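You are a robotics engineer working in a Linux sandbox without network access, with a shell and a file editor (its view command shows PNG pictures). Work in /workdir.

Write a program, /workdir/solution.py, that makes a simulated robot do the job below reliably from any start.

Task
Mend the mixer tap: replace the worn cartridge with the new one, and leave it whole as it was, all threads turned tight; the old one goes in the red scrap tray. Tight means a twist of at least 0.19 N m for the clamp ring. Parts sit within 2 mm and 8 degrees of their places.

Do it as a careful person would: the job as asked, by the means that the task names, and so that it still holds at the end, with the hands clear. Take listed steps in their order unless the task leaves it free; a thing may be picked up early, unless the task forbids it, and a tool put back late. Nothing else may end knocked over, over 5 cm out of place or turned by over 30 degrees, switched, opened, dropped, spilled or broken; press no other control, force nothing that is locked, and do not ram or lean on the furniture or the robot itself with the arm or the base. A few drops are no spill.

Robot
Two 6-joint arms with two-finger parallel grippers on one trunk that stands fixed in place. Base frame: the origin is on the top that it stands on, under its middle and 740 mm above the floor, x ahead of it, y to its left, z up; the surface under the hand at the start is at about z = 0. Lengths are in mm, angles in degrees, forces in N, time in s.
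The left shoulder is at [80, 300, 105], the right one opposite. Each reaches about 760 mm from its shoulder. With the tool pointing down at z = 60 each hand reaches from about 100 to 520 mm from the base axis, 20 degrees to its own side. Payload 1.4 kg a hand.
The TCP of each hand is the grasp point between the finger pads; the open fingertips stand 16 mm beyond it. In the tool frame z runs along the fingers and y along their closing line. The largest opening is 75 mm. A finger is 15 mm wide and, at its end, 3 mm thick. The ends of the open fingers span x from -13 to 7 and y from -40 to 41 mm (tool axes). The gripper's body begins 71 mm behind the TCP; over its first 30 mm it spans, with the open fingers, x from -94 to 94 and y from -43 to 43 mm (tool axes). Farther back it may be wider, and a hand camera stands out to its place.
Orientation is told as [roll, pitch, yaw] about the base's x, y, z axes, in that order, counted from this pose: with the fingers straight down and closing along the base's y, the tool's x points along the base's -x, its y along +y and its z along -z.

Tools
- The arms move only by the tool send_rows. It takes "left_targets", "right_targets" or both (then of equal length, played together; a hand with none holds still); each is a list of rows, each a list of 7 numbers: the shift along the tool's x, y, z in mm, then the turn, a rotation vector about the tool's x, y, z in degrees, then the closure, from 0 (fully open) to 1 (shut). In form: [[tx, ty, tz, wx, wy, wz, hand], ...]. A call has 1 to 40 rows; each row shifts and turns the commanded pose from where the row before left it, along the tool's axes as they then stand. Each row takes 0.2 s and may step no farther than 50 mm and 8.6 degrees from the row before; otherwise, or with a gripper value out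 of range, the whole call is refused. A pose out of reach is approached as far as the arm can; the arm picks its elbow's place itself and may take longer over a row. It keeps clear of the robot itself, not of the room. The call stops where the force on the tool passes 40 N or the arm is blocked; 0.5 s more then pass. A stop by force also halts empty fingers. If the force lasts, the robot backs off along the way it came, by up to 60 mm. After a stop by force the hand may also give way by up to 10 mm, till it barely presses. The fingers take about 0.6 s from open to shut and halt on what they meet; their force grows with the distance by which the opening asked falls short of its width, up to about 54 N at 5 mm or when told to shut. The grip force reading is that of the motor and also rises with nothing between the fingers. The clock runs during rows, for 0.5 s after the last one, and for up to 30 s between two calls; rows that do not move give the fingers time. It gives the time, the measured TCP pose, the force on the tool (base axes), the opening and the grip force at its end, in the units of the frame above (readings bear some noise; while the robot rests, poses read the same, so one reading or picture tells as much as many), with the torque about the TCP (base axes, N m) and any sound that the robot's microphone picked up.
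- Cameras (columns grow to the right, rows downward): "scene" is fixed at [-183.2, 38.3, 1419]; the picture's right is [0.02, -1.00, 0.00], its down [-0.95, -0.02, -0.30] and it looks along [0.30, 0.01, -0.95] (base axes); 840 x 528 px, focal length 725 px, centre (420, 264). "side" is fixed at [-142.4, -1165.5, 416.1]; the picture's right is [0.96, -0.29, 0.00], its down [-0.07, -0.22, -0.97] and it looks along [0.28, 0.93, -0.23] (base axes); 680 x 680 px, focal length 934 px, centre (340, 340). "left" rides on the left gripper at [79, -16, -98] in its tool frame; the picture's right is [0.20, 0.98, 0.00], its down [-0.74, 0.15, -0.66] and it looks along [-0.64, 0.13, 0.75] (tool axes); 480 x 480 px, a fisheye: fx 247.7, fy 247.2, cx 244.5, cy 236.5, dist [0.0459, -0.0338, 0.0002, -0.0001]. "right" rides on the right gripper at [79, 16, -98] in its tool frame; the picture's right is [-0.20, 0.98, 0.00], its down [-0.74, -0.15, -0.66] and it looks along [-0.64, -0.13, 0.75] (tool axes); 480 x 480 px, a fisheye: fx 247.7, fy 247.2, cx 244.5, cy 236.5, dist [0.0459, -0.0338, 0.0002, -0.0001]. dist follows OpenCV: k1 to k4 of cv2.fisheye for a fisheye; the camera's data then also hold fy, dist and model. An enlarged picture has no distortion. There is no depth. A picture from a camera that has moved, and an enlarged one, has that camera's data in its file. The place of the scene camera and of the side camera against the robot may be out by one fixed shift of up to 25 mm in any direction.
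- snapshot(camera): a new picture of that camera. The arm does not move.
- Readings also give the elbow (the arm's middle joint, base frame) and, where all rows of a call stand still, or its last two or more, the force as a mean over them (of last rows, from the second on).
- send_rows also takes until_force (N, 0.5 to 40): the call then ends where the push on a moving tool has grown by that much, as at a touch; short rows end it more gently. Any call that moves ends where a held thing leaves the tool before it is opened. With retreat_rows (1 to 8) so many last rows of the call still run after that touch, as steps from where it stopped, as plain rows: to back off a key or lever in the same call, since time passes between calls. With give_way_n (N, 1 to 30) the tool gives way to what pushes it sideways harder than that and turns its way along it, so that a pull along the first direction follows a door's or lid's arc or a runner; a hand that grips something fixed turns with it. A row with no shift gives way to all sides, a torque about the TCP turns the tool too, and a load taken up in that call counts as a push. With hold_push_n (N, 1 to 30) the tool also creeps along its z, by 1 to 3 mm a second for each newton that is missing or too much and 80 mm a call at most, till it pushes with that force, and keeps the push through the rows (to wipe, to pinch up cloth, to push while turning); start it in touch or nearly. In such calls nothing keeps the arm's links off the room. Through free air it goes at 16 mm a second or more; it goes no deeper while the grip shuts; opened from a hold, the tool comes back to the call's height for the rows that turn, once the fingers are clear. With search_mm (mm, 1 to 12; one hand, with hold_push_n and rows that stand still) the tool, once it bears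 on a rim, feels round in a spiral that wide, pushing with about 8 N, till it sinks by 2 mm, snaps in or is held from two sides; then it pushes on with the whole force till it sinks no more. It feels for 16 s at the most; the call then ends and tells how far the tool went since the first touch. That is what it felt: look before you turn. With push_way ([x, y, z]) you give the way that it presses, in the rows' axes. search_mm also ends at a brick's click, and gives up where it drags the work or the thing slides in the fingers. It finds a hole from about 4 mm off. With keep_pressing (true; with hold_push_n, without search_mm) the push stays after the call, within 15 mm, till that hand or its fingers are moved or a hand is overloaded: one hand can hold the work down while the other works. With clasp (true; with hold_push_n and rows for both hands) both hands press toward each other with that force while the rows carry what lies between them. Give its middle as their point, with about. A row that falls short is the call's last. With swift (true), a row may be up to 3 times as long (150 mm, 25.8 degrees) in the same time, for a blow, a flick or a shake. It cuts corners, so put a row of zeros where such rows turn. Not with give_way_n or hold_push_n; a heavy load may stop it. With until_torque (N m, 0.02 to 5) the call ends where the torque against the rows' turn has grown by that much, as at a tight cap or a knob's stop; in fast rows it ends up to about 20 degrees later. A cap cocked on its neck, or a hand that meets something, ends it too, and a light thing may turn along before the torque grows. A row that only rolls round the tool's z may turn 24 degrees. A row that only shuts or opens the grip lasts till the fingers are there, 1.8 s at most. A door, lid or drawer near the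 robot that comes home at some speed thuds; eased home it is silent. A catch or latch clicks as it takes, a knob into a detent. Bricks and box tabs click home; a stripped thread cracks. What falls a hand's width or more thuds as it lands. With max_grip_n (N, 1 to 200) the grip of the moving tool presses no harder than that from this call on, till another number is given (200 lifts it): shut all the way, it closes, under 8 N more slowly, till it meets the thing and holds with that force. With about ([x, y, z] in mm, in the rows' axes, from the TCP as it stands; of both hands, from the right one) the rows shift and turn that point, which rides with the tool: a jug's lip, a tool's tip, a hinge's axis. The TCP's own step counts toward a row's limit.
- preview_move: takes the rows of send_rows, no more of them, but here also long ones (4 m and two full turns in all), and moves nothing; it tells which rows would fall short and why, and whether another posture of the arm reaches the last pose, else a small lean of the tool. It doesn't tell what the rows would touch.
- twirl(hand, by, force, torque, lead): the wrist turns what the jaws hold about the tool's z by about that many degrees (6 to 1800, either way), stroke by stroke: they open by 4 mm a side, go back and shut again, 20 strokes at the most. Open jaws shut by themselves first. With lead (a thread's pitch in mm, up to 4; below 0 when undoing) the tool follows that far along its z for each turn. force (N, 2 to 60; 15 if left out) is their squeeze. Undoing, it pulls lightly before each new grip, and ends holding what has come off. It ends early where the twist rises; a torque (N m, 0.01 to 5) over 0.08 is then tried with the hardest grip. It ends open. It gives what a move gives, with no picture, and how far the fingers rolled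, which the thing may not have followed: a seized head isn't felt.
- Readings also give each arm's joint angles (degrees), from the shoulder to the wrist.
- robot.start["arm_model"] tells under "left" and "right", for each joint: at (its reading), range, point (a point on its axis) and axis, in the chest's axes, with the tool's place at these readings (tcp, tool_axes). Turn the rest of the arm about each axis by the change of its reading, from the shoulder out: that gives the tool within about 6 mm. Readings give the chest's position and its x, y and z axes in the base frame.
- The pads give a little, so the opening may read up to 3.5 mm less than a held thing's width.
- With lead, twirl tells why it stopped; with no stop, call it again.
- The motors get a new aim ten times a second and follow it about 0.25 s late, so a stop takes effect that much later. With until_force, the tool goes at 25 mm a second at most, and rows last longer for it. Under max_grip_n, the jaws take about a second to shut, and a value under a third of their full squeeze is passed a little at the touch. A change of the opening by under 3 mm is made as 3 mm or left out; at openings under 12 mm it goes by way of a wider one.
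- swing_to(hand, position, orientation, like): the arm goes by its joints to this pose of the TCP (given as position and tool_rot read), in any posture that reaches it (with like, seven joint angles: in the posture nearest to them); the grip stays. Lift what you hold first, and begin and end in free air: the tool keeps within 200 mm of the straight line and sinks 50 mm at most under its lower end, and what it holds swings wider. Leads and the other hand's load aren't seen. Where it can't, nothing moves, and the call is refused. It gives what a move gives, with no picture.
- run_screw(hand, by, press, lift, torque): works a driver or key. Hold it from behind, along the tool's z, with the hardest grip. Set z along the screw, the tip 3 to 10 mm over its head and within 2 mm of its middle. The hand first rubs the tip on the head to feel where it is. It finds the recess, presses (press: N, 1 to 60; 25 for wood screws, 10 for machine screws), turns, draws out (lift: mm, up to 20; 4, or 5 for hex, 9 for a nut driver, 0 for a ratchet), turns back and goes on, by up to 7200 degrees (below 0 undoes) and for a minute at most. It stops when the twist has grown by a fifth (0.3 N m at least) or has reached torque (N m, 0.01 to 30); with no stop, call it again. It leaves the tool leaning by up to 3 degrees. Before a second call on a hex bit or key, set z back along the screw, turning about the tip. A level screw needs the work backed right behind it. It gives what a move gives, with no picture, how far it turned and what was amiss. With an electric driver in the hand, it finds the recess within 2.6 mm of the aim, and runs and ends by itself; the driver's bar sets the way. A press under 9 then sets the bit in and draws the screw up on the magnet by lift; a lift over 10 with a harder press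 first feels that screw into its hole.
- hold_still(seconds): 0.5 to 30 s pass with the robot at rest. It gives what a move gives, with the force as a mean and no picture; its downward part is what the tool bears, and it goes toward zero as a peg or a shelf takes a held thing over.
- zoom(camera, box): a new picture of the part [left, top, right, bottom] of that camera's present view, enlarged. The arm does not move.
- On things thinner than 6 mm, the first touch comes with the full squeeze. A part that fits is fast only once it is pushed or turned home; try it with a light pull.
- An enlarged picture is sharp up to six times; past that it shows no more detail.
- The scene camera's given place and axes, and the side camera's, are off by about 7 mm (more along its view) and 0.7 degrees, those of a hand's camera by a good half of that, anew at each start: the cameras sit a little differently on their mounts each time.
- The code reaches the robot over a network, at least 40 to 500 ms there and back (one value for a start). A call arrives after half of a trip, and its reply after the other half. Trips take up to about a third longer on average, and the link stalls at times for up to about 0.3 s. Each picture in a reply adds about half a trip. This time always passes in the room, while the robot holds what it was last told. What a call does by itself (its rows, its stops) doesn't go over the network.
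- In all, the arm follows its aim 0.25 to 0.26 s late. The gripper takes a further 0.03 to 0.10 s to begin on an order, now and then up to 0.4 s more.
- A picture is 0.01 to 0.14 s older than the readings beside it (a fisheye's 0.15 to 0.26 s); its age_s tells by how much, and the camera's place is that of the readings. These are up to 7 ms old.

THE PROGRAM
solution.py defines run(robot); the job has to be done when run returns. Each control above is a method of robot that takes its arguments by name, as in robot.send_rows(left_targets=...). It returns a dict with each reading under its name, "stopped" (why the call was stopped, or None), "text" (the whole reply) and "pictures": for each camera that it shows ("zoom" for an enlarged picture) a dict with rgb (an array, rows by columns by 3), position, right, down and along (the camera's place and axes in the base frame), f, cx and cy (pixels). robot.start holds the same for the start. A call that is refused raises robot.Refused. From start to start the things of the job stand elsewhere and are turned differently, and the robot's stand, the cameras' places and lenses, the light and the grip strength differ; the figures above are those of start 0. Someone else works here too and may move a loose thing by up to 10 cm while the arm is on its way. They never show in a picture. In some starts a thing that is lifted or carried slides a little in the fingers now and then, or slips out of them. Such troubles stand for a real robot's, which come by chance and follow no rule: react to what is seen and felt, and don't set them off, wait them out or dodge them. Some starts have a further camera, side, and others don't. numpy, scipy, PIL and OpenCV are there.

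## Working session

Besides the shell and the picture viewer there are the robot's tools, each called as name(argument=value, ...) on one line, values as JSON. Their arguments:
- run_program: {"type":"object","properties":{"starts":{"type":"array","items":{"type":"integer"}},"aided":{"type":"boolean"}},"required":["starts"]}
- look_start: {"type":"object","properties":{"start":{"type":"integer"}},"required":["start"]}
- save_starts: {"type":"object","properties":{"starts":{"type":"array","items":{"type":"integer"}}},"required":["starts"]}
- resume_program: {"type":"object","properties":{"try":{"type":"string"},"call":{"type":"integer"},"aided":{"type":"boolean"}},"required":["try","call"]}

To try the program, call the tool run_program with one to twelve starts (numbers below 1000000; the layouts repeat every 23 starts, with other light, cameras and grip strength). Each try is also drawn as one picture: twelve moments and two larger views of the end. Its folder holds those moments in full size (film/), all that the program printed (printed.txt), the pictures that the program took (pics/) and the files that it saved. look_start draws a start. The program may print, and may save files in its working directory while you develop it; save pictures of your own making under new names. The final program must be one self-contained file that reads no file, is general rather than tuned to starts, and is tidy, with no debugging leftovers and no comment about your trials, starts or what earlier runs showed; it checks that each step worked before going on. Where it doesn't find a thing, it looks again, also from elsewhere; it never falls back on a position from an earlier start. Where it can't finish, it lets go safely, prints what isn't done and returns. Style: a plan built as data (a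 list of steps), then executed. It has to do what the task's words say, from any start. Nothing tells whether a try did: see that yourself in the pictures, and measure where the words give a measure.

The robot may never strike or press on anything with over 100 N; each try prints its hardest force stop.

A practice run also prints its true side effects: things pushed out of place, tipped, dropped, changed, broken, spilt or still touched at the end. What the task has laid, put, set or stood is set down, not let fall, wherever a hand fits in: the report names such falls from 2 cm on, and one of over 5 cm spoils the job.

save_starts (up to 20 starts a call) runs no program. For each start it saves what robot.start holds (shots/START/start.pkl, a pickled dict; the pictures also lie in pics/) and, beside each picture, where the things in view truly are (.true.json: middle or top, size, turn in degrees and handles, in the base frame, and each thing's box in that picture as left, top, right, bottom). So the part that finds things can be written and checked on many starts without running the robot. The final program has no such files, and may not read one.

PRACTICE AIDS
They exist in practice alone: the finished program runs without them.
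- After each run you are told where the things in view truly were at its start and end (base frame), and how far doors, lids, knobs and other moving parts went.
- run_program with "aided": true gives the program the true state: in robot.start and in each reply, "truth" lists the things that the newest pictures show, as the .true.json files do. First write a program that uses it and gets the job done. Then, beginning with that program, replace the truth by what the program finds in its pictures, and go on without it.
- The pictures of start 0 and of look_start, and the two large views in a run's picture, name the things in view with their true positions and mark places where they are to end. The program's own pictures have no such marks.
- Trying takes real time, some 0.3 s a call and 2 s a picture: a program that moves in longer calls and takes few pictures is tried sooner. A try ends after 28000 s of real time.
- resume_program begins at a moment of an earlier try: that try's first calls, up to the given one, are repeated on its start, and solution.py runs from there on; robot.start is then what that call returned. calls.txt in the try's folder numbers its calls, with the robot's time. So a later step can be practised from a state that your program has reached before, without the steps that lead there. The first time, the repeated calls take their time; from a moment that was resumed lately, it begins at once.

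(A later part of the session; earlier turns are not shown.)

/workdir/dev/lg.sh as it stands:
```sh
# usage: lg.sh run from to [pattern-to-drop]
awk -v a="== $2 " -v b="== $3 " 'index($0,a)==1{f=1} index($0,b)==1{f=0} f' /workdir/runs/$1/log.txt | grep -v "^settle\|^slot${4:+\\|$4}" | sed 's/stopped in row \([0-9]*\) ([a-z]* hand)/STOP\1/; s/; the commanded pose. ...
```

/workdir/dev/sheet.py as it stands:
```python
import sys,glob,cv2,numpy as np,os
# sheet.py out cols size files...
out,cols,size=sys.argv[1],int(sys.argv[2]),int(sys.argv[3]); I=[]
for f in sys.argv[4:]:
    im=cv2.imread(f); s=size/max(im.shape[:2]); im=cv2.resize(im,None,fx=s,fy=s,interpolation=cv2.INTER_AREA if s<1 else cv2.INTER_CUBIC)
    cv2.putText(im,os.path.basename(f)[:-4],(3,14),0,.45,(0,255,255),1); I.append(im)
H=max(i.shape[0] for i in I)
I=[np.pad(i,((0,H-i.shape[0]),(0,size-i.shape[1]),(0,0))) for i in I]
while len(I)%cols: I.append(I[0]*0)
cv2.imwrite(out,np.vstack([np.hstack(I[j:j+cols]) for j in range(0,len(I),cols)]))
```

run_program(starts=[253,254,255,256,258,259,261,263,264,269,271,273], aided=true)

```text
start 253: the program ran to its end; ended at 941 s after 536 calls; force stops 0; side effects: none; picture: runs/048_start253/film.png
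truly, at the start (base frame, mm): mixer tap body middle [343.0, -104.0, 58.0], turned -99.0 degrees; new cartridge middle [141.0, -197.0, 30.0], turned 145.0 degrees; dome cover middle [370.0, -108.0, 113.0], turned -99.0 degrees; tap lever middle [343.0, -104.0, 146.0], turned -99.0 degrees; scrap top [331.0, -265.0, 12.0], turned 91.0 degrees; red scrap tray middle [331.0, -265.0, 22.0], turned 91.0 degrees; mixer tap board middle [330.0, -120.0, 12.0], turned -90.0 degrees; mixer tap leaflet middle [639.0, 257.0, 133.0], turned -90.0 degrees; green t-shirt middle [361.0, -602.0, 32.0], its own corners (two of the hem, then the upper outer ends) [[365.0, -681.0, 1.0], [357.0, -609.0, 1.0], [459.0, -553.0, 1.0], [284.0, -657.0, 1.0]], the middle of its top edge [383.0, -518.0, 5.0], 20% lying open
truly, at the end (base frame, mm): mixer tap body middle [344.0, -104.0, 58.0], turned -99.0 degrees; new cartridge middle [371.0, -108.0, 116.0], turned -99.0 degrees; dome cover middle [371.0, -108.0, 113.0], turned -99.0 degrees; tap lever middle [344.0, -104.0, 146.0], turned -99.0 degrees; worn cartridge middle [336.0, -263.0, 42.0], turned -88.0 degrees; scrap top [333.0, -265.0, 12.0], turned 91.0 degrees; mixer tap leaflet middle [639.0, 257.0, 133.0], turned -90.0 degrees; green t-shirt middle [361.0, -602.0, 32.0], its own corners (two of the hem, then the upper outer ends) [[365.0, -681.0, 1.0], [357.0, -609.0, 1.0], [459.0, -553.0, 1.0], [284.0, -657.0, 1.0]], the middle of its top edge [383.0, -518.0, 5.0], 20% lying open; mixer tap board middle [330.0, -120.0, 12.0], turned -90.0 degrees
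The tap is mended and the worn cartridge is in the scrap tray.

start 254: the program ran to its end; ended at 1025 s after 552 calls; force stops 0; side effects: none; picture: runs/048_start254/film.png
truly, at the start (base frame, mm): mixer tap body middle [288.0, -99.0, 58.0], turned -113.0 degrees; new cartridge middle [250.0, -369.0, 38.0], turned 150.0 degrees; dome cover middle [313.0, -110.0, 113.0], turned -113.0 degrees; tap lever middle [288.0, -99.0, 146.0], turned -113.0 degrees; scrap top [332.0, -273.0, 12.0], turned 170.0 degrees; red scrap tray middle [332.0, -273.0, 22.0], turned 170.0 degrees; mixer tap board middle [337.0, -162.0, 12.0], turned -90.0 degrees; mixer tap leaflet middle [613.0, 204.0, 133.0], turned -92.0 degrees; green t-shirt middle [361.0, -652.0, 32.0], its own corners (two of the hem, then the upper outer ends) [[365.0, -731.0, 1.0], [357.0, -659.0, 1.0], [459.0, -603.0, 1.0], [284.0, -707.0, 1.0]], the middle of its top edge [383.0, -568.0, 5.0], 20% lying open
truly, at the end (base frame, mm): mixer tap body middle [290.0, -101.0, 58.0], turned -112.0 degrees; new cartridge middle [316.0, -111.0, 116.0], turned -112.0 degrees; dome cover middle [316.0, -111.0, 113.0], turned -118.0 degrees; tap lever middle [291.0, -101.0, 146.0], turned -112.0 degrees; worn cartridge middle [340.0, -261.0, 42.0], turned -175.0 degrees; scrap top [334.0, -273.0, 12.0], turned 170.0 degrees; mixer tap leaflet middle [613.0, 204.0, 133.0], turned -92.0 degrees; green t-shirt middle [361.0, -652.0, 32.0], its own corners (two of the hem, then the upper outer ends) [[365.0, -731.0, 1.0], [357.0, -659.0, 1.0], [459.0, -603.0, 1.0], [284.0, -707.0, 1.0]], the middle of its top edge [383.0, -568.0, 5.0], 20% lying open
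TROUBLE 4_0 stopped in row 30 (right hand): the held thing left the tool
TROUBLE 7_0 the worn cartridge did not come down on its spot
TROUBLE 7_1 the worn cartridge did not come down on its spot
The tap is mended and the worn cartridge is in the scrap tray.

start 255: the program ran to its end; ended at 876 s after 484 calls; force stops 0; side effects: none; picture: runs/048_start255/film.png
truly, at the start (base frame, mm): mixer tap body middle [238.0, -155.0, 58.0], turned -96.0 degrees; new cartridge middle [379.0, -219.0, 38.0], turned -122.0 degrees; dome cover middle [265.0, -158.0, 113.0], turned -96.0 degrees; tap lever middle [238.0, -155.0, 146.0], turned -96.0 degrees; scrap top [343.0, -403.0, 12.0], turned -94.0 degrees; red scrap tray middle [343.0, -403.0, 22.0], turned -94.0 degrees; mixer tap board middle [316.0, -206.0, 12.0], turned -94.0 degrees; mixer tap leaflet middle [636.0, 152.0, 133.0], turned -91.0 degrees; green t-shirt middle [361.0, -702.0, 32.0], its own corners (two of the hem, then the upper outer ends) [[365.0, -781.0, 1.0], [357.0, -709.0, 1.0], [459.0, -653.0, 1.0], [284.0, -757.0, 1.0]], the middle of its top edge [383.0, -618.0, 5.0], 20% lying open
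truly, at the end (base frame, mm): mixer tap body middle [239.0, -154.0, 58.0], turned -97.0 degrees; new cartridge middle [267.0, -157.0, 116.0], turned -97.0 degrees; dome cover middle [267.0, -157.0, 113.0], turned -97.0 degrees; tap lever middle [239.0, -154.0, 146.0], turned -97.0 degrees; worn cartridge middle [350.0, -409.0, 42.0], turned -109.0 degrees; scrap top [346.0, -404.0, 12.0], turned -94.0 degrees; mixer tap leaflet middle [636.0, 152.0, 133.0], turned -91.0 degrees; green t-shirt middle [361.0, -702.0, 32.0], its own corners (two of the hem, then the upper outer ends) [[365.0, -781.0, 1.0], [357.0, -709.0, 1.0], [459.0, -653.0, 1.0], [284.0, -757.0, 1.0]], the middle of its top edge [383.0, -618.0, 5.0], 20% lying open; red scrap tray middle [346.0, -404.0, 22.0], turned -94.0 degrees
The tap is mended and the worn cartridge is in the scrap tray.

start 256: the program ran to its end; ended at 815 s after 475 calls; force stops 0; side effects: none; picture: runs/048_start256/film.png
truly, at the start (base frame, mm): mixer tap body middle [234.0, -146.0, 58.0], turned -60.0 degrees; new cartridge middle [260.0, -344.0, 38.0], turned 84.0 degrees; dome cover middle [257.0, -132.0, 113.0], turned -60.0 degrees; tap lever middle [234.0, -146.0, 146.0], turned -60.0 degrees; scrap top [371.0, -378.0, 12.0], turned -83.0 degrees; red scrap tray middle [371.0, -378.0, 22.0], turned -83.0 degrees; mixer tap board middle [309.0, -189.0, 12.0], turned -83.0 degrees; mixer tap leaflet middle [607.0, 167.0, 133.0], turned -89.0 degrees; water purifier board middle [310.0, -130.0, -168.0], turned -90.0 degrees; green t-shirt middle [361.0, -702.0, 32.0], its own corners (two of the hem, then the upper outer ends) [[365.0, -781.0, 1.0], [357.0, -709.0, 1.0],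 [459.0, -653.0, 1.0], [284.0, -757.0, 1.0]], the middle of its top edge [383.0, -618.0, 5.0], 20% lying open
truly, at the end (base frame, mm): mixer tap body middle [234.0, -146.0, 58.0], turned -60.0 degrees; new cartridge middle [258.0, -132.0, 116.0], turned 120.0 degrees; dome cover middle [258.0, -133.0, 113.0], turned -60.0 degrees; tap lever middle [234.0, -146.0, 146.0], turned -60.0 degrees; worn cartridge middle [376.0, -380.0, 42.0], turned -98.0 degrees; scrap top [373.0, -379.0, 12.0], turned -83.0 degrees; mixer tap leaflet middle [607.0, 167.0, 133.0], turned -89.0 degrees; green t-shirt middle [361.0, -702.0, 32.0], its own corners (two of the hem, then the upper outer ends) [[365.0, -781.0, 1.0], [357.0, -709.0, 1.0], [459.0, -653.0, 1.0], [284.0, -757.0, 1.0]], the middle of its top edge [383.0, -618.0, 5.0], 20% lying open
The tap is mended and the worn cartridge is in the scrap tray.

start 258: the program ran to its end; ended at 927 s after 514 calls; force stops 0; side effects: none; picture: runs/048_start258/film.png
truly, at the start (base frame, mm): mixer tap body middle [334.0, 290.0, 58.0], turned -85.0 degrees; new cartridge middle [183.0, 144.0, 38.0], turned -45.0 degrees; dome cover middle [361.0, 292.0, 113.0], turned -85.0 degrees; tap lever middle [334.0, 290.0, 146.0], turned -85.0 degrees; scrap top [226.0, 26.0, 12.0], turned -144.0 degrees; green t-shirt middle [361.0, -302.0, 32.0], its own corners (two of the hem, then the upper outer ends) [[365.0, -381.0, 1.0], [357.0, -309.0, 1.0], [459.0, -253.0, 1.0], [284.0, -357.0, 1.0]], the middle of its top edge [383.0, -218.0, 5.0], 20% lying open; mixer tap board middle [302.0, 220.0, 12.0], turned -92.0 degrees; red scrap tray middle [226.0, 26.0, 22.0], turned -144.0 degrees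; mixer tap leaflet middle [638.0, 563.0, 133.0], turned -86.0 degrees
truly, at the end (base frame, mm): mixer tap body middle [336.0, 291.0, 58.0], turned -87.0 degrees; new cartridge middle [364.0, 292.0, 116.0], turned 93.0 degrees; dome cover middle [363.0, 292.0, 113.0], turned -101.0 degrees; tap lever middle [336.0, 291.0, 146.0], turned -87.0 degrees; worn cartridge middle [227.0, 20.0, 42.0], turned -144.0 degrees; scrap top [227.0, 24.0, 12.0], turned -144.0 degrees; green t-shirt middle [361.0, -302.0, 32.0], its own corners (two of the hem, then the upper outer ends) [[365.0, -381.0, 1.0], [357.0, -309.0, 1.0], [459.0, -253.0, 1.0], [284.0, -357.0, 1.0]], the middle of its top edge [383.0, -218.0, 5.0], 20% lying open; red scrap tray middle [227.0, 24.0, 22.0], turned -144.0 degrees
truly, parts that move: fold-out airer turns from 0 (shut) to 90 (open) degrees: 0 at the start, 0 to 0 on the way, 0 at the end
The tap is mended and the worn cartridge is in the scrap tray.

start 259: the program ran to its end; ended at 999 s after 557 calls; force stops 0; side effects: none; picture: runs/048_start259/film.png
truly, at the start (base frame, mm): mixer tap body middle [277.0, -82.0, 58.0], turned -92.0 degrees; new cartridge middle [283.0, -274.0, 38.0], turned 109.0 degrees; dome cover middle [305.0, -83.0, 113.0], turned -92.0 degrees; tap lever middle [277.0, -82.0, 146.0], turned -92.0 degrees; scrap top [368.0, -332.0, 12.0], turned -89.0 degrees; red scrap tray middle [368.0, -332.0, 22.0], turned -89.0 degrees; mixer tap board middle [324.0, -137.0, 12.0], turned -89.0 degrees; mixer tap leaflet middle [626.0, 265.0, 133.0], turned -89.0 degrees; green t-shirt middle [361.0, -602.0, 32.0], its own corners (two of the hem, then the upper outer ends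) [[365.0, -681.0, 1.0], [357.0, -609.0, 1.0], [459.0, -553.0, 1.0], [284.0, -657.0, 1.0]], the middle of its top edge [383.0, -518.0, 5.0], 20% lying open; red tape gun middle [308.0, -357.0, -263.0], turned 178.0 degrees; water purifier board middle [310.0, -30.0, -168.0], turned -90.0 degrees
truly, at the end (base frame, mm): mixer tap body middle [279.0, -81.0, 58.0], turned -92.0 degrees; new cartridge middle [307.0, -82.0, 116.0], turned 88.0 degrees; dome cover middle [307.0, -82.0, 113.0], turned -92.0 degrees; tap lever middle [279.0, -81.0, 146.0], turned -92.0 degrees; worn cartridge middle [375.0, -332.0, 42.0], turned -89.0 degrees; scrap top [371.0, -332.0, 12.0], turned -89.0 degrees; mixer tap leaflet middle [626.0, 265.0, 133.0], turned -89.0 degrees; green t-shirt middle [361.0, -602.0, 32.0], its own corners (two of the hem, then the upper outer ends) [[365.0, -681.0, 1.0], [357.0, -609.0, 1.0], [459.0, -553.0, 1.0], [284.0, -657.0, 1.0]], the middle of its top edge [383.0, -518.0, 5.0], 20% lying open; water purifier board middle [310.0, -30.0, -168.0], turned -90.0 degrees
truly, parts that move: brown carton left top flap turns from 90 (shut) to 0 (open) degrees: 0 at the start, 0 to 0 on the way, 0 at the end; brown carton front top flap turns from 90 (shut) to 0 (open) degrees: 0 at the start, 0 to 0 on the way, 0 at the end; brown carton back top flap turns from 90 (shut) to 0 (open) degrees: 0 at the start, 0 to 0 on the way, 0 at the end; brown carton right top flap turns from 90 (shut) to 0 (open) degrees: -0 at the start, -0 to -0 on the way, -0 at the end; fold-out airer turns from 0 (shut) to 90 (open) degrees: 0 at the start, 0 to 0 on the way, 0 at the end
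TROUBLE 12_0 stopped in row 7 (right hand): the held thing left the tool;
The tap is mended and the worn cartridge is in the scrap tray.

start 261: the program ran to its end; ended at 1110 s after 629 calls; force stops 0; side effects: none; picture: runs/048_start261/film.png
truly, at the start (base frame, mm): mixer tap body middle [293.0, -163.0, 58.0], turned -86.0 degrees; new cartridge middle [262.0, -312.0, 38.0], turned 149.0 degrees; dome cover middle [321.0, -161.0, 113.0], turned -86.0 degrees; tap lever middle [293.0, -163.0, 146.0], turned -86.0 degrees; scrap top [370.0, -344.0, 12.0], turned -87.0 degrees; red scrap tray middle [370.0, -344.0, 22.0], turned -87.0 degrees; mixer tap board middle [321.0, -151.0, 12.0], turned -87.0 degrees; mixer tap leaflet middle [612.0, 267.0, 133.0], turned -88.0 degrees; green t-shirt middle [361.0, -602.0, 32.0], its own corners (two of the hem, then the upper outer ends) [[365.0, -681.0, 1.0], [357.0, -609.0, 1.0], [459.0, -553.0, 1.0], [284.0, -657.0, 1.0]], the middle of its top edge [383.0, -518.0, 5.0], 20% lying open; water purifier board middle [310.0, -30.0, -168.0], turned -90.0 degrees
truly, at the end (base frame, mm): mixer tap body middle [294.0, -164.0, 58.0], turned -86.0 degrees; new cartridge middle [322.0, -162.0, 116.0], turned 94.0 degrees; dome cover middle [322.0, -162.0, 113.0], turned -87.0 degrees; tap lever middle [294.0, -164.0, 146.0], turned -86.0 degrees; worn cartridge middle [374.0, -348.0, 42.0], turned -103.0 degrees; scrap top [373.0, -345.0, 12.0], turned -87.0 degrees; mixer tap leaflet middle [612.0, 267.0, 133.0], turned -88.0 degrees; green t-shirt middle [361.0, -602.0, 32.0], its own corners (two of the hem, then the upper outer ends) [[365.0, -681.0, 1.0], [357.0, -609.0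, 1.0], [459.0, -553.0, 1.0], [284.0, -657.0, 1.0]], the middle of its top edge [383.0, -518.0, 5.0], 20% lying open; water purifier board middle [310.0, -30.0, -168.0], turned -90.0 degrees
TROUBLE 12_0 stopped in row 7 (right hand): the held thing left the tool;
The tap is mended and the worn cartridge is in the scrap tray.

start 263: the program ran to its end; ended at 972 s after 502 calls; force stops 0; side effects: none; picture: runs/048_start263/film.png
truly, at the start (base frame, mm): mixer tap body middle [291.0, -182.0, 58.0], turned -56.0 degrees; new cartridge middle [226.0, -429.0, 38.0], turned 4.0 degrees; dome cover middle [314.0, -167.0, 113.0], turned -56.0 degrees; tap lever middle [291.0, -182.0, 146.0], turned -56.0 degrees; scrap top [352.0, -405.0, 12.0], turned -91.0 degrees; red scrap tray middle [352.0, -405.0, 22.0], turned -91.0 degrees; mixer tap board middle [314.0, -210.0, 12.0], turned -91.0 degrees; mixer tap leaflet middle [629.0, 159.0, 133.0], turned -95.0 degrees; green t-shirt middle [361.0, -702.0, 32.0], its own corners (two of the hem, then the upper outer ends) [[365.0, -781.0, 1.0], [357.0, -709.0, 1.0], [459.0, -653.0, 1.0], [284.0, -757.0, 1.0]], the middle of its top edge [383.0, -618.0, 5.0], 20% lying open
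truly, at the end (base frame, mm): mixer tap body middle [293.0, -181.0, 58.0], turned -56.0 degrees; new cartridge middle [316.0, -166.0, 116.0], turned 124.0 degrees; dome cover middle [316.0, -166.0, 113.0], turned -57.0 degrees; tap lever middle [293.0, -182.0, 146.0], turned -56.0 degrees; worn cartridge middle [356.0, -407.0, 42.0], turned -105.0 degrees; scrap top [354.0, -405.0, 12.0], turned -91.0 degrees; mixer tap leaflet middle [629.0, 159.0, 133.0], turned -95.0 degrees; green t-shirt middle [361.0, -702.0, 32.0], its own corners (two of the hem, then the upper outer ends) [[365.0, -781.0, 1.0], [357.0, -709.0, 1.0], [459.0, -653.0, 1.0], [284.0, -757.0, 1.0]], the middle of its top edge [383.0, -618.0, 5.0], 20% lying open; red scrap tray middle [354.0, -405.0, 22.0], turned -91.0 degrees
truly, parts that move: fold-out airer turns from 0 (shut) to 90 (open) degrees: 0 at the start, 0 to 0 on the way, 0 at the end
The tap is mended and the worn cartridge is in the scrap tray.

start 264: the program ran to its end; ended at 961 s after 522 calls; force stops 0; side effects: none; picture: runs/048_start264/film.png
truly, at the start (base frame, mm): mixer tap body middle [326.0, -168.0, 58.0], turned -35.0 degrees; new cartridge middle [454.0, -422.0, 38.0], turned 30.0 degrees; dome cover middle [342.0, -146.0, 113.0], turned -35.0 degrees; tap lever middle [326.0, -168.0, 146.0], turned -35.0 degrees; scrap top [482.0, -314.0, 12.0], turned -130.0 degrees; red scrap tray middle [482.0, -314.0, 22.0], turned -130.0 degrees; mixer tap leaflet middle [354.0, 371.0, 133.0], turned -48.0 degrees; mixer tap board middle [413.0, -180.0, 12.0], turned -46.0 degrees; water purifier board middle [311.0, -85.0, -168.0], turned -45.0 degrees; green t-shirt middle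 [751.0, -453.0, 32.0], its own corners (two of the hem, then the upper outer ends) [[811.0, -506.0, 1.0], [754.0, -461.0, 1.0], [786.0, -349.0, 1.0], [736.0, -547.0, 1.0]], the middle of its top edge [708.0, -378.0, 5.0], 20% lying open
truly, at the end (base frame, mm): mixer tap body middle [327.0, -168.0, 58.0], turned -35.0 degrees; new cartridge middle [343.0, -146.0, 116.0], turned 145.0 degrees; dome cover middle [343.0, -146.0, 113.0], turned -35.0 degrees; tap lever middle [327.0, -168.0, 146.0], turned -35.0 degrees; worn cartridge middle [492.0, -316.0, 42.0], turned -85.0 degrees; scrap top [487.0, -314.0, 12.0], turned -130.0 degrees; mixer tap leaflet middle [354.0, 371.0, 133.0], turned -48.0 degrees; water purifier board middle [311.0, -85.0, -168.0], turned -45.0 degrees
The tap is mended and the worn cartridge is in the scrap tray.

start 269: the program ran to its end; ended at 936 s after 527 calls; force stops 0; side effects: none; picture: runs/048_start269/film.png
truly, at the start (base frame, mm): mixer tap body middle [302.0, -81.0, 58.0], turned -21.0 degrees; new cartridge middle [435.0, -189.0, 38.0], turned -18.0 degrees; dome cover middle [312.0, -55.0, 113.0], turned -21.0 degrees; tap lever middle [302.0, -81.0, 146.0], turned -21.0 degrees; scrap top [299.0, -318.0, 10.0], turned 40.0 degrees; mixer tap leaflet middle [354.0, 364.0, 133.0], turned -46.0 degrees; red scrap tray middle [298.0, -319.0, 19.0], turned 40.0 degrees; mixer tap board middle [373.0, -138.0, 12.0], turned -48.0 degrees; filter housing middle [195.0, 184.0, -110.0], turned -45.0 degrees; water purifier board middle [311.0, -85.0, -168.0], turned -45.0 degrees; filter base middle [351.0, -45.0, -141.0], turned -45.0 degrees; green t-shirt middle [751.0, -453.0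, 32.0], its own corners (two of the hem, then the upper outer ends) [[811.0, -506.0, 1.0], [754.0, -461.0, 1.0], [786.0, -349.0, 1.0], [736.0, -547.0, 1.0]], the middle of its top edge [708.0, -378.0, 5.0], 20% lying open
truly, at the end (base frame, mm): mixer tap body middle [304.0, -81.0, 58.0], turned -20.0 degrees; new cartridge middle [314.0, -55.0, 116.0], turned -20.0 degrees; dome cover middle [314.0, -56.0, 113.0], turned -20.0 degrees; tap lever middle [304.0, -81.0, 146.0], turned -20.0 degrees; worn cartridge middle [300.0, -324.0, 39.0], turned -96.0 degrees; scrap top [298.0, -319.0, 9.0], turned 40.0 degrees; mixer tap leaflet middle [354.0, 364.0, 133.0], turned -46.0 degrees; filter housing middle [195.0, 184.0, -110.0], turned -45.0 degrees; mixer tap board middle [374.0, -138.0, 12.0], turned -48.0 degrees; filter base middle [351.0, -45.0, -141.0], turned -45.0 degrees
truly, parts that move: brown carton back bottom flap turns from 90 (shut) to 0 (open) degrees: 0 at the start, 0 to 0 on the way, 0 at the end
The tap is mended and the worn cartridge is in the scrap tray.

start 271: the program ran to its end; ended at 1165 s after 527 calls; force stops 0; side effects: none; picture: runs/048_start271/film.png
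truly, at the start (base frame, mm): mixer tap body middle [247.0, -138.0, 58.0], turned -88.0 degrees; new cartridge middle [364.0, -263.0, 38.0], turned -110.0 degrees; dome cover middle [275.0, -137.0, 113.0], turned -88.0 degrees; tap lever middle [247.0, -138.0, 146.0], turned -88.0 degrees; scrap top [204.0, -432.0, 12.0], turned 158.0 degrees; mixer tap board middle [311.0, -210.0, 12.0], turned -91.0 degrees; red scrap tray middle [204.0, -432.0, 22.0], turned 158.0 degrees; mixer tap leaflet middle [651.0, 217.0, 133.0], turned -90.0 degrees; green t-shirt middle [361.0, -652.0, 32.0], its own corners (two of the hem, then the upper outer ends) [[365.0, -731.0, 1.0], [357.0, -659.0, 1.0], [459.0, -603.0, 1.0], [284.0, -707.0, 1.0]], the middle of its top edge [383.0, -568.0, 5.0], 20% lying open
truly, at the end (base frame, mm): mixer tap body middle [249.0, -138.0, 58.0], turned -88.0 degrees; new cartridge middle [277.0, -137.0, 116.0], turned -88.0 degrees; dome cover middle [276.0, -137.0, 113.0], turned -105.0 degrees; tap lever middle [249.0, -138.0, 146.0], turned -89.0 degrees; worn cartridge middle [206.0, -436.0, 42.0], turned -142.0 degrees; scrap top [206.0, -433.0, 12.0], turned 158.0 degrees; mixer tap leaflet middle [651.0, 217.0, 133.0], turned -90.0 degrees; red scrap tray middle [206.0, -433.0, 22.0], turned 158.0 degrees; green t-shirt middle [361.0, -652.0, 32.0], its own corners (two of the hem, then the upper outer ends) [[365.0, -731.0, 1.0], [357.0, -659.0, 1.0], [459.0, -603.0, 1.0], [284.0, -707.0, 1.0]], the middle of its top edge [383.0, -568.0, 5.0], 20% lying open
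TROUBLE 9_0 the clamp ring is not where it was
The tap is mended and the worn cartridge is in the scrap tray.

start 273: the program ran to its end; ended at 70 s after 33 calls; force stops 0; side effects: none; picture: runs/048_start273/film.png
truly, at the start (base frame, mm): mixer tap body middle [245.0, -172.0, 58.0], turned -114.0 degrees; new cartridge middle [178.0, -388.0, 38.0], turned -162.0 degrees; dome cover middle [270.0, -183.0, 113.0], turned -114.0 degrees; tap lever middle [245.0, -172.0, 146.0], turned -114.0 degrees; scrap top [331.0, -406.0, 12.0], turned -98.0 degrees; mixer tap board middle [320.0, -207.0, 12.0], turned -98.0 degrees; red scrap tray middle [331.0, -406.0, 22.0], turned -98.0 degrees; mixer tap leaflet middle [635.0, 155.0, 133.0], turned -90.0 degrees; green t-shirt middle [361.0, -702.0, 32.0], its own corners (two of the hem, then the upper outer ends) [[365.0, -781.0, 1.0], [357.0, -709.0, 1.0], [459.0, -653.0, 1.0], [284.0, -757.0, 1.0]], the middle of its top edge [383.0, -618.0, 5.0], 20% lying open
truly, at the end (base frame, mm): mixer tap body middle [245.0, -172.0, 58.0], turned -114.0 degrees; new cartridge middle [178.0, -388.0, 38.0], turned -162.0 degrees; dome cover middle [270.0, -183.0, 113.0], turned -114.0 degrees; tap lever middle [245.0, -172.0, 146.0], turned -114.0 degrees; scrap top [331.0, -406.0, 12.0], turned -98.0 degrees; mixer tap leaflet middle [635.0, 155.0, 133.0], turned -90.0 degrees; green t-shirt middle [361.0, -702.0, 32.0], its own corners (two of the hem, then the upper outer ends) [[365.0, -781.0, 1.0], [357.0, -709.0, 1.0], [459.0, -653.0, 1.0], [284.0, -757.0, 1.0]], the middle of its top edge [383.0, -618.0, 5.0], 20% lying open; red scrap tray middle [331.0, -406.0, 22.0], turned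 -98.0 degrees
TROUBLE 1_0 the fingers do not show clearly
TROUBLE 1_1 the fingers do not show clearly
Could not calibrate the arm at the tap: the fingers do not show clearly.
Not done: calibrate the arm at the tap; find the board, the tray and the new cartridge; take the lever off; take the dome cover off; unscrew the clamp ring; lay the clamp ring aside; put the worn cartridge in the scrap tray; put the new cartridge in; set the clamp ring on; tighten the clamp ring; put the dome cover on; put the lever on; move the hand clear.
```

```bash
cd /workdir && cut -c1-200 runs/048_start273/log.txt | head -30; ls runs/048_start273/*.jpg | head; python3 dev/sheet.py v/a.jpg 3 500 runs/048_start273/fit002.jpg runs/048_start273/fit003.jpg runs/048_start273/fit006.jpg; for r in 033 037 038 048; do grep -h "fingers 0" runs/${r}_start*/log.txt | awk '{printf "%s ", $3}'; echo; done; sh dev/lg.sh 048_start254 7 8 '^  #\|steer\|settle' | cut -c1-200 | head -70
```

```text
== 0 find the tap call 0 real 0 cpu 1
      TRUE 1 mixer tap body [ 245. -172.   58. -114.    0.]
      TRUE 1 new cartridge [ 178. -388.   38. -162.    0.]
      TRUE 1 dome cover [ 270. -183.  113. -114.    0.]
      TRUE 1 tap lever [ 245. -172.  146. -114.    0.]
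      TRUE 1 red scrap tray [ 331. -406.   22.  -98.    0.]
  #1 hunt tap merit 0.73 lean 0 0.87 n 745 moved [-0.4  1.4 10.6  0.7 -0.4  4.8]
located tap table [ 287.9 -149.9   83. ] yaw 157 lean 0
== 1 calibrate the arm at the tap call 2 real 56 cpu 11
travel [ 287.9 -149.9  223. ] 15 level 0 spare 3
  #2 fingers 0.47 n 156 moved [ 2.3 -3.4  2.5  0.2 -0.  -0.2]
TROUBLE 1_0 the fingers do not show clearly call 6
trouble | t 18.3 [ 286.7 -150.6  221.9] F [ 0.7  0.  -0.1] T [0.01, 0.03, -0.02] w 75.0 0.2 
travel [ 287.9 -149.9  223. ] 2 level 0 spare 24
  #3 fingers 0.48 n 156 moved [ 2.9 -3.3  2.2  0.2 -0.1 -0.1]
TROUBLE 1_1 the fingers do not show clearly call 10
trouble | t 24.6 [ 287.8 -149.9  223.4] F [ 0.3 -0.6  0.3] T [-0.03, 0.0, 0.02] w 75.0 0.0 
travel [ 287.9 -149.9  223. ] 2 level 0 spare 25
  #4 fingers 0.50 n 156 moved [ 2.7 -3.3  2.2  0.1 -0.1 -0.2]
TROUBLE 1_2 the fingers do not show clearly call 14
trouble | t 31.0 [ 288.8 -149.4  223.7] F [-0.3 -0.3 -0.1] T [0.0, 0.01, -0.04] w 74.7 0.0 
travel [ 287.9 -149.9  223. ] 2 level 0 spare 25
  #5 fingers 0.48 n 156 moved [ 2.5 -3.4  2.4  0.2 -0.1 -0.2]
TROUBLE 1_3 the fingers do not show clearly call 18
trouble | t 37.7 [ 289.1 -149.3  224. ] F [ 0.9 -0.9 -0.8] T [0.04, 0.02, 0.04] w 75.0 0.1 
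travel [ 287.9 -149.9  223. ] 2 level 0 spare 24
  #6 fingers 0.50 n 156 moved [ 2.8 -3.3  2.2  0.2 -0.1 -0.2]
TROUBLE 1_4 the fingers do not show clearly call 22
trouble | t 44.1 [ 288.1 -149.6  223.4] F [ 0.7 -0.3 -0.6] T [-0.02, -0.01, 0.01] w 74.7 0.1 
travel [ 287.9 -149.9  223. ] 2 level 0 spare 24
runs/048_start273/fit001.jpg
runs/048_start273/fit002.jpg
runs/048_start273/fit003.jpg
runs/048_start273/fit004.jpg
runs/048_start273/fit005.jpg
runs/048_start273/fit006.jpg
runs/048_start273/fit007.jpg
runs/048_start273/fit008.jpg
0.92 0.93 0.92 0.88 0.92 0.91 0.92 0.93 
0.92 0.92 0.93 0.91 0.90 0.92 0.92 0.93 0.88 0.92 
0.88 0.93 0.93 0.90 0.93 0.93 0.93 0.92 0.94 0.91 0.93 0.94 
0.90 0.90 0.91 0.91 0.90 0.86 0.92 0.93 0.92 0.94 0.91 0.47 0.48 0.50 0.48 0.50 0.48 0.47 
== 7 put the worn cartridge in the scrap tray call 200 real 634 cpu 53
grip worn cartridge ease 11.6 tilt 28 off 32
travel [315.8 -117.6 179.7] 31 level 150 spare 1
gripped [314.8 -117.1 147.8] F [0. -1. 1.2] T [0.0, 0.07, 0.14] w 8.2 49.7 
lifted [339.2 -95.7 218.2] F [0.2 -0.2 -0.9] T [-0.07, 0.0, 0.0] w 8.2 49.2 
 TRUE 221 worn cartridge [346. -85. 189. -111. 14.]
travel [324.8 -263. 129.8] 17 level 0 spare 14
 TRUE 223 worn cartridge [331. -262. 98. -173. 0.]
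travel [326.2 -260.1 126.3] 2 level 0 spare 20
down -8.1 [328.6 -260.6 72.8] F [-0.1 0.3 3. ] T [0.0, 0.11, -0.02] w 8.2 49.9 
TROUBLE 7_0 the worn cartridge did not come down on its spot call 230
trouble [328.6 -260.6 72.8] F [-0.1 0.3 3. ] T [0.0, 0.11, -0.02] w 8.2 49.9 
 TRUE 233 worn cartridge [335. -262. 107. -175. 0.]
travel [326.8 -260.1 136. ] 2 level 0 spare 26
travel [325.4 -258.9 126.2] 3 level 0 spare 21
 TRUE 240 worn cartridge [333. -260. 96. -175. 1.]
down -8.2 [327. -258.3 72.9] F [-0.6 0. 2.5] T [0.0, 0.08, 0.03] w 8.2 50.0 
TROUBLE 7_1 the worn cartridge did not come down on its spot call 242
trouble [327. -258.3 72.9] F [-0.6 0. 2.5] T [0.0, 0.08, 0.03] w 8.2 50.0 
 TRUE 245 worn cartridge [333. -261. 108. -175. 1.]
travel [325.4 -258.9 136.2] 2 level 0 spare 28
travel [325.8 -259.2 124.1] 3 level 0 spare 21
 TRUE 252 worn cartridge [333. -261. 93. -175. 2.]
 call 254 send_rows STOP11: the force on the tool changed by as much as was asked
down -5.9 [328.8 -258.1 73. ] F [-0.4 -0.4 0. ] T [-0.03, 0.0, 0.0] w 8.2 50.7 STOP11: the force on the tool changed by as much as was asked
 TRUE 258 worn cartridge [340. -261. 42. -175. 0.]
```

View /workdir/v/a.jpg

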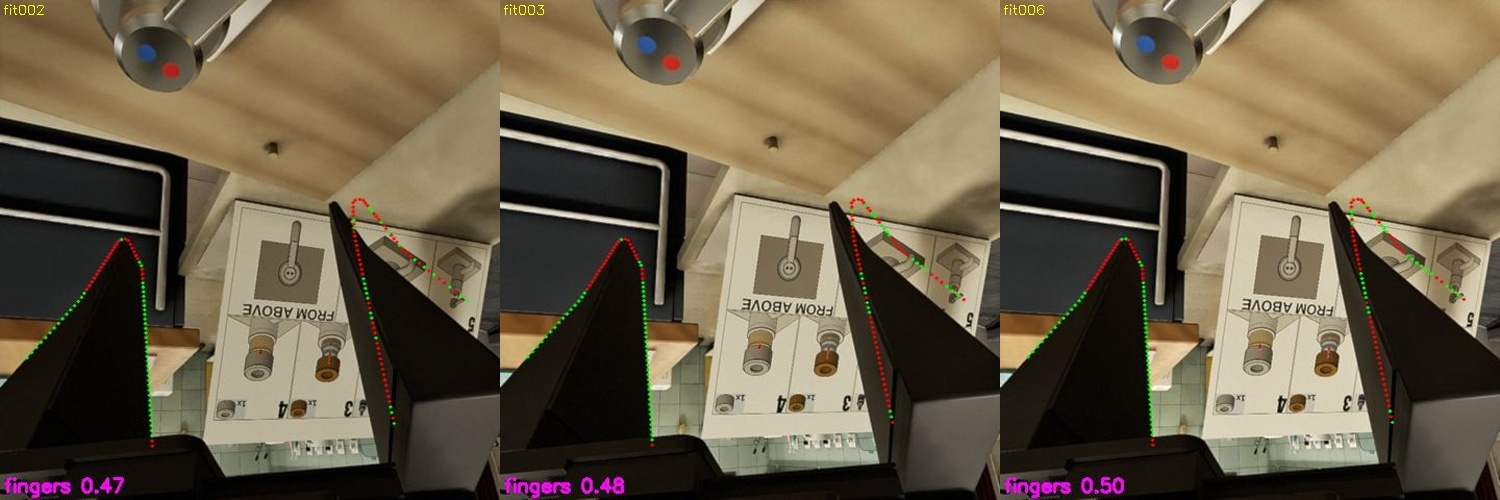

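```bash
cd /workdir && grep -h "#.* scrap tray\|#.*table scrap\|located scrap" runs/048_start254/log.txt | cut -c1-150; grep -h "^down" runs/0{33,37,38,48}_start*/log.txt | awk '{printf "%s ", $2}'; echo; for r in runs/0{33,37,38,48}_start*; do awk '/^== 7/{f=1} /^== 8/{f=0} f&&/^down/{printf "%s ",$2}' $r/log.txt; done; echo; grep -n "def calibrate" -A26 src/60_job.py; ls runs/048_start273/pics | head -20; ls runs/040_start230/pics | head -16
```

```text
  #10 hunt scrap tray merit 0.62 lean 0 0.76 n 236 moved [-15.6   1.9  28.5  -1.2  -0.1   1.1]
  #11 hunt scrap tray merit 0.59 lean 0 0.72 n 224 moved [  5.1 -13.4 -26.6  -0.6   0.4   0.7]
located scrap tray table [ 333.5 -262.2   22. ] yaw 81 lean 0
  #76 scrap tray on table 0.56 n 264 moved [ 1.5  2.2  6.5 -0.4 -0.1 -1.2]
  #79 scrap tray on table 0.56 n 258 moved [-0.7  0.1  0.3 -0.9 -0.6 -0.3]
  #82 scrap tray on table 0.57 n 254 moved [ 1.6 -0.7 -1.9 -0.4 -1.1  0.2]
2.4 3.8 1.9 4.6 4.3 1.7 1.2 -1.1 4.0 1.8 2.7 1.6 2.4 1.4 1.3 -1.1 1.6 2.8 2.8 5.3 5.2 2.1 1.6 0.5 2.4 1.4 -1.0 -0.3 1.0 -0.6 -0.9 1.9 -0.9 2.2 -0.4 5.5 5.5 2.0 1.5 2.1 1.7 0.3 -0.3 -0.8 1.3 2.5 2.1 -1.1 3.4 -1.4 -0.2 0.7 2.4 2.6 2.4 -0.2 4.2 1.1 2.9 2.2 0.8 0.7 1.2 -2.8 3.1 2.6 2.8 1.0 1.0 -0.5 1.4 1.4 1.6 1.2 2.5 2.6 2.7 2.7 2.1 1.7 1.9 0.9 3.0 1.6 1.8 1.6 -3.2 17.8 17.5 2.8 2.8 2.1 2.7 1.9 2.8 2.7 1.7 2.2 2.7 2.1 2.8 2.0 2.5 2.3 4.8 4.5 2.5 2.1 2.9 1.8 2.4 2.5 3.2 2.9 1.5 2.9 2.9 1.3 2.7 1.3 -4.6 -2.2 3.6 -0.5 1.3 2.0 2.2 -0.5 5.3 4.4 1.4 1.6 -1.1 4.6 4.8 3.6 3.8 2.3 2.3 -0.5 1.2 2.4 -0.6 1.7 3.5 -0.6 -1.7 3.2 1.4 0.7 0.9 3.0 3.3 2.0 -1.2 0.2 0.8 2.1 3.5 3.5 0.5 2.2 5.3 5.3 -1.1 0.1 -1.1 2.8 -0.9 0.5 2.6 3.0 1.8 2.0 1.7 -1.1 0.1 1.2 5.1 5.5 1.4 2.0 2.1 2.2 -1.4 2.1 -8.1 -8.2 -5.9 0.5 -0.2 -0.4 2.8 3.0 1.9 -0.9 1.8 -1.3 -0.1 1.9 2.4 3.2 2.9 -0.4 1.3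 2.5 5.6 5.0 3.1 2.9 1.8 0.5 3.4 2.0 1.5 -1.7 0.2 1.6 1.9 -0.6 4.6 3.9 1.2 1.2 -1.4 5.5 5.4 2.0 -0.8 2.6 1.8 
4.6 4.3 4.0 2.4 1.6 2.1 2.4 1.0 5.5 5.5 1.7 1.3 3.4 2.4 4.2 0.8 3.1 1.0 1.2 1.3 5.3 4.4 4.6 4.8 2.3 1.7 3.2 3.0 0.2 3.5 5.3 5.3 2.6 1.7 5.1 5.5 2.2 -8.1 -8.2 -5.9 2.8 1.8 2.4 1.3 2.9 0.2 4.6 3.9 5.5 5.4 1.8 
232:    def calibrate(self):
233-        """Learn where the camera sits on the hand, and the joints' offsets from several views of the tap."""
234-        arm = self.arm
235-        arm.grip(FULL_OPENING)
236-        self.travel(Pose(self.tap(Z * 215), attitude(arm.azimuth(self.tap.p), 25)))
237-        view = arm.zoom(arm.tool.p, 62)
238-        fit = fit_pose([view], fingers(arm.width), arm.tool, doubt(arm.tool, 4.5, sway=0.35, pivot=view.eye), tries=6)
239-        log_fit("fingers", [view], fit, arm.tool, fit.pose)  # DEV
240-        need(fit.share > 0.7, "the fingers do not show clearly")
241-        arm.mount = arm.mount * arm.tool.inv * fit.pose
242-        self.body.pose = self.spot_tap(arm, sway=3)
243-        sightings, guess = [], upright((*self.tap.p[:2], BOARD_TOP + 120), self.tap.yaw)
244-        for tilt, roll in ((25, 0), (17, 55), (17, -55), (35, 0)):
245-            if sightings:
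246-                self.travel(Pose(self.tap(Z * 195), attitude(arm.azimuth(self.tap.p), tilt) @ turn(Z * roll)))
247-            self.see_tap(focus=110, radius=55, shift=4, sway=2 / (1 + len(sightings)))
248-            sightings.append((arm.angles, arm.tool.inv * self.tap * raised(120)))
249-            middle, misfit = arm.learn(sightings, guess)
250-            self.body.pose = middle * raised(-120)
251-            say("offsets", arm.offsets, arm.drift, self.tap.p, misfit)  # DEV
252-        need(misfit < 6, "the views of the tap do not agree")
253-
254-    def survey(self):
255-        """Match the overhead camera to the arm by the tap, and find the other things."""
256-        self.stow()
257-        self.overhead.shift += self.tap.p - self.spot_tap(self.overhead).p
258-        picture = self.overhead.snapshot()
000_left.json
000_left.png
000_right.json
000_right.png
000_scene.json
000_scene.png
000_side.json
000_side.png
001_scene.json
001_scene.png
002_zoom.json
002_zoom.png
008_zoom.json
008_zoom.png
013_zoom.json
013_zoom.png
018_zoom.json
018_zoom.png
023_zoom.json
023_zoom.png
000_left.json
000_left.png
000_right.json
000_right.png
000_scene.json
000_scene.png
000_side.json
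000_side.png
001_scene.json
001_scene.png
002_zoom.json
002_zoom.png
008_zoom.json
008_zoom.png
009_right.json
009_right.png
```

```bash
cd /workdir && grep -h "scrap tray on table" runs/0{33,37,38,48}_start*/log.txt | sed 's/\[ */[/' | awk '{printf "%s(%s) ", $6,$12}'; echo; python3 dev/sheet.py v/a.jpg 3 500 runs/048_start254/fit010.jpg runs/048_start254/fit076.jpg runs/048_start254/fit082.jpg $(for s in 253 255 256; do n=$(grep -m1 "scrap tray on table" runs/048_start$s/log.txt | awk '{print substr($1,2)}'); printf "runs/048_start$s/fit%03d.jpg " $n; done); cat runs/048_start273/pics/008_zoom.json | head -c 900
```

```text
0.83(-5.6) 0.86(-4.8) 0.83(-3.7) 0.81(-2.) 0.82(-5.) 0.79(-2.9) 0.81(-1.4) 0.82(7.8) 0.79(-1.3) 0.74(-0.2) 0.84(-4.8) 0.84(-2.2) 0.85(-5.3) 0.76(-1.7) 0.74(-0.7) 0.75(-1.5) 0.79(-1.8) 0.83(-3.1) 0.86(-5.9) 0.76(-0.5) 0.82(-2.9) 0.83(-3.8) 0.77(-4.7) 0.79(-2.2) 0.79(-1.6) 0.86(-4.3) 0.86(-4.8) 0.84(-2.5) 0.80(-1.5) 0.83(-5.1) 0.85(-4.2) 0.56(6.5) 0.56(0.3) 0.57(-1.9) 0.84(-1.5) 0.78(-2.9) 0.79(-2.1) 0.82(-3.5) 0.83(-3.7) 0.84(-1.5) 0.92(-6.) 0.70(-2.2) 0.80(-2.) 
{"position": [190.0, -195.9, 273.9], "right": [-0.3791, 0.9214, 0.086], "down": [0.4219, 0.0892, 0.9022], "along": [0.8237, 0.3783, -0.4225], "f": 378.5, "cx": 238.6, "cy": 252.2, "age_s": 0.248}
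```

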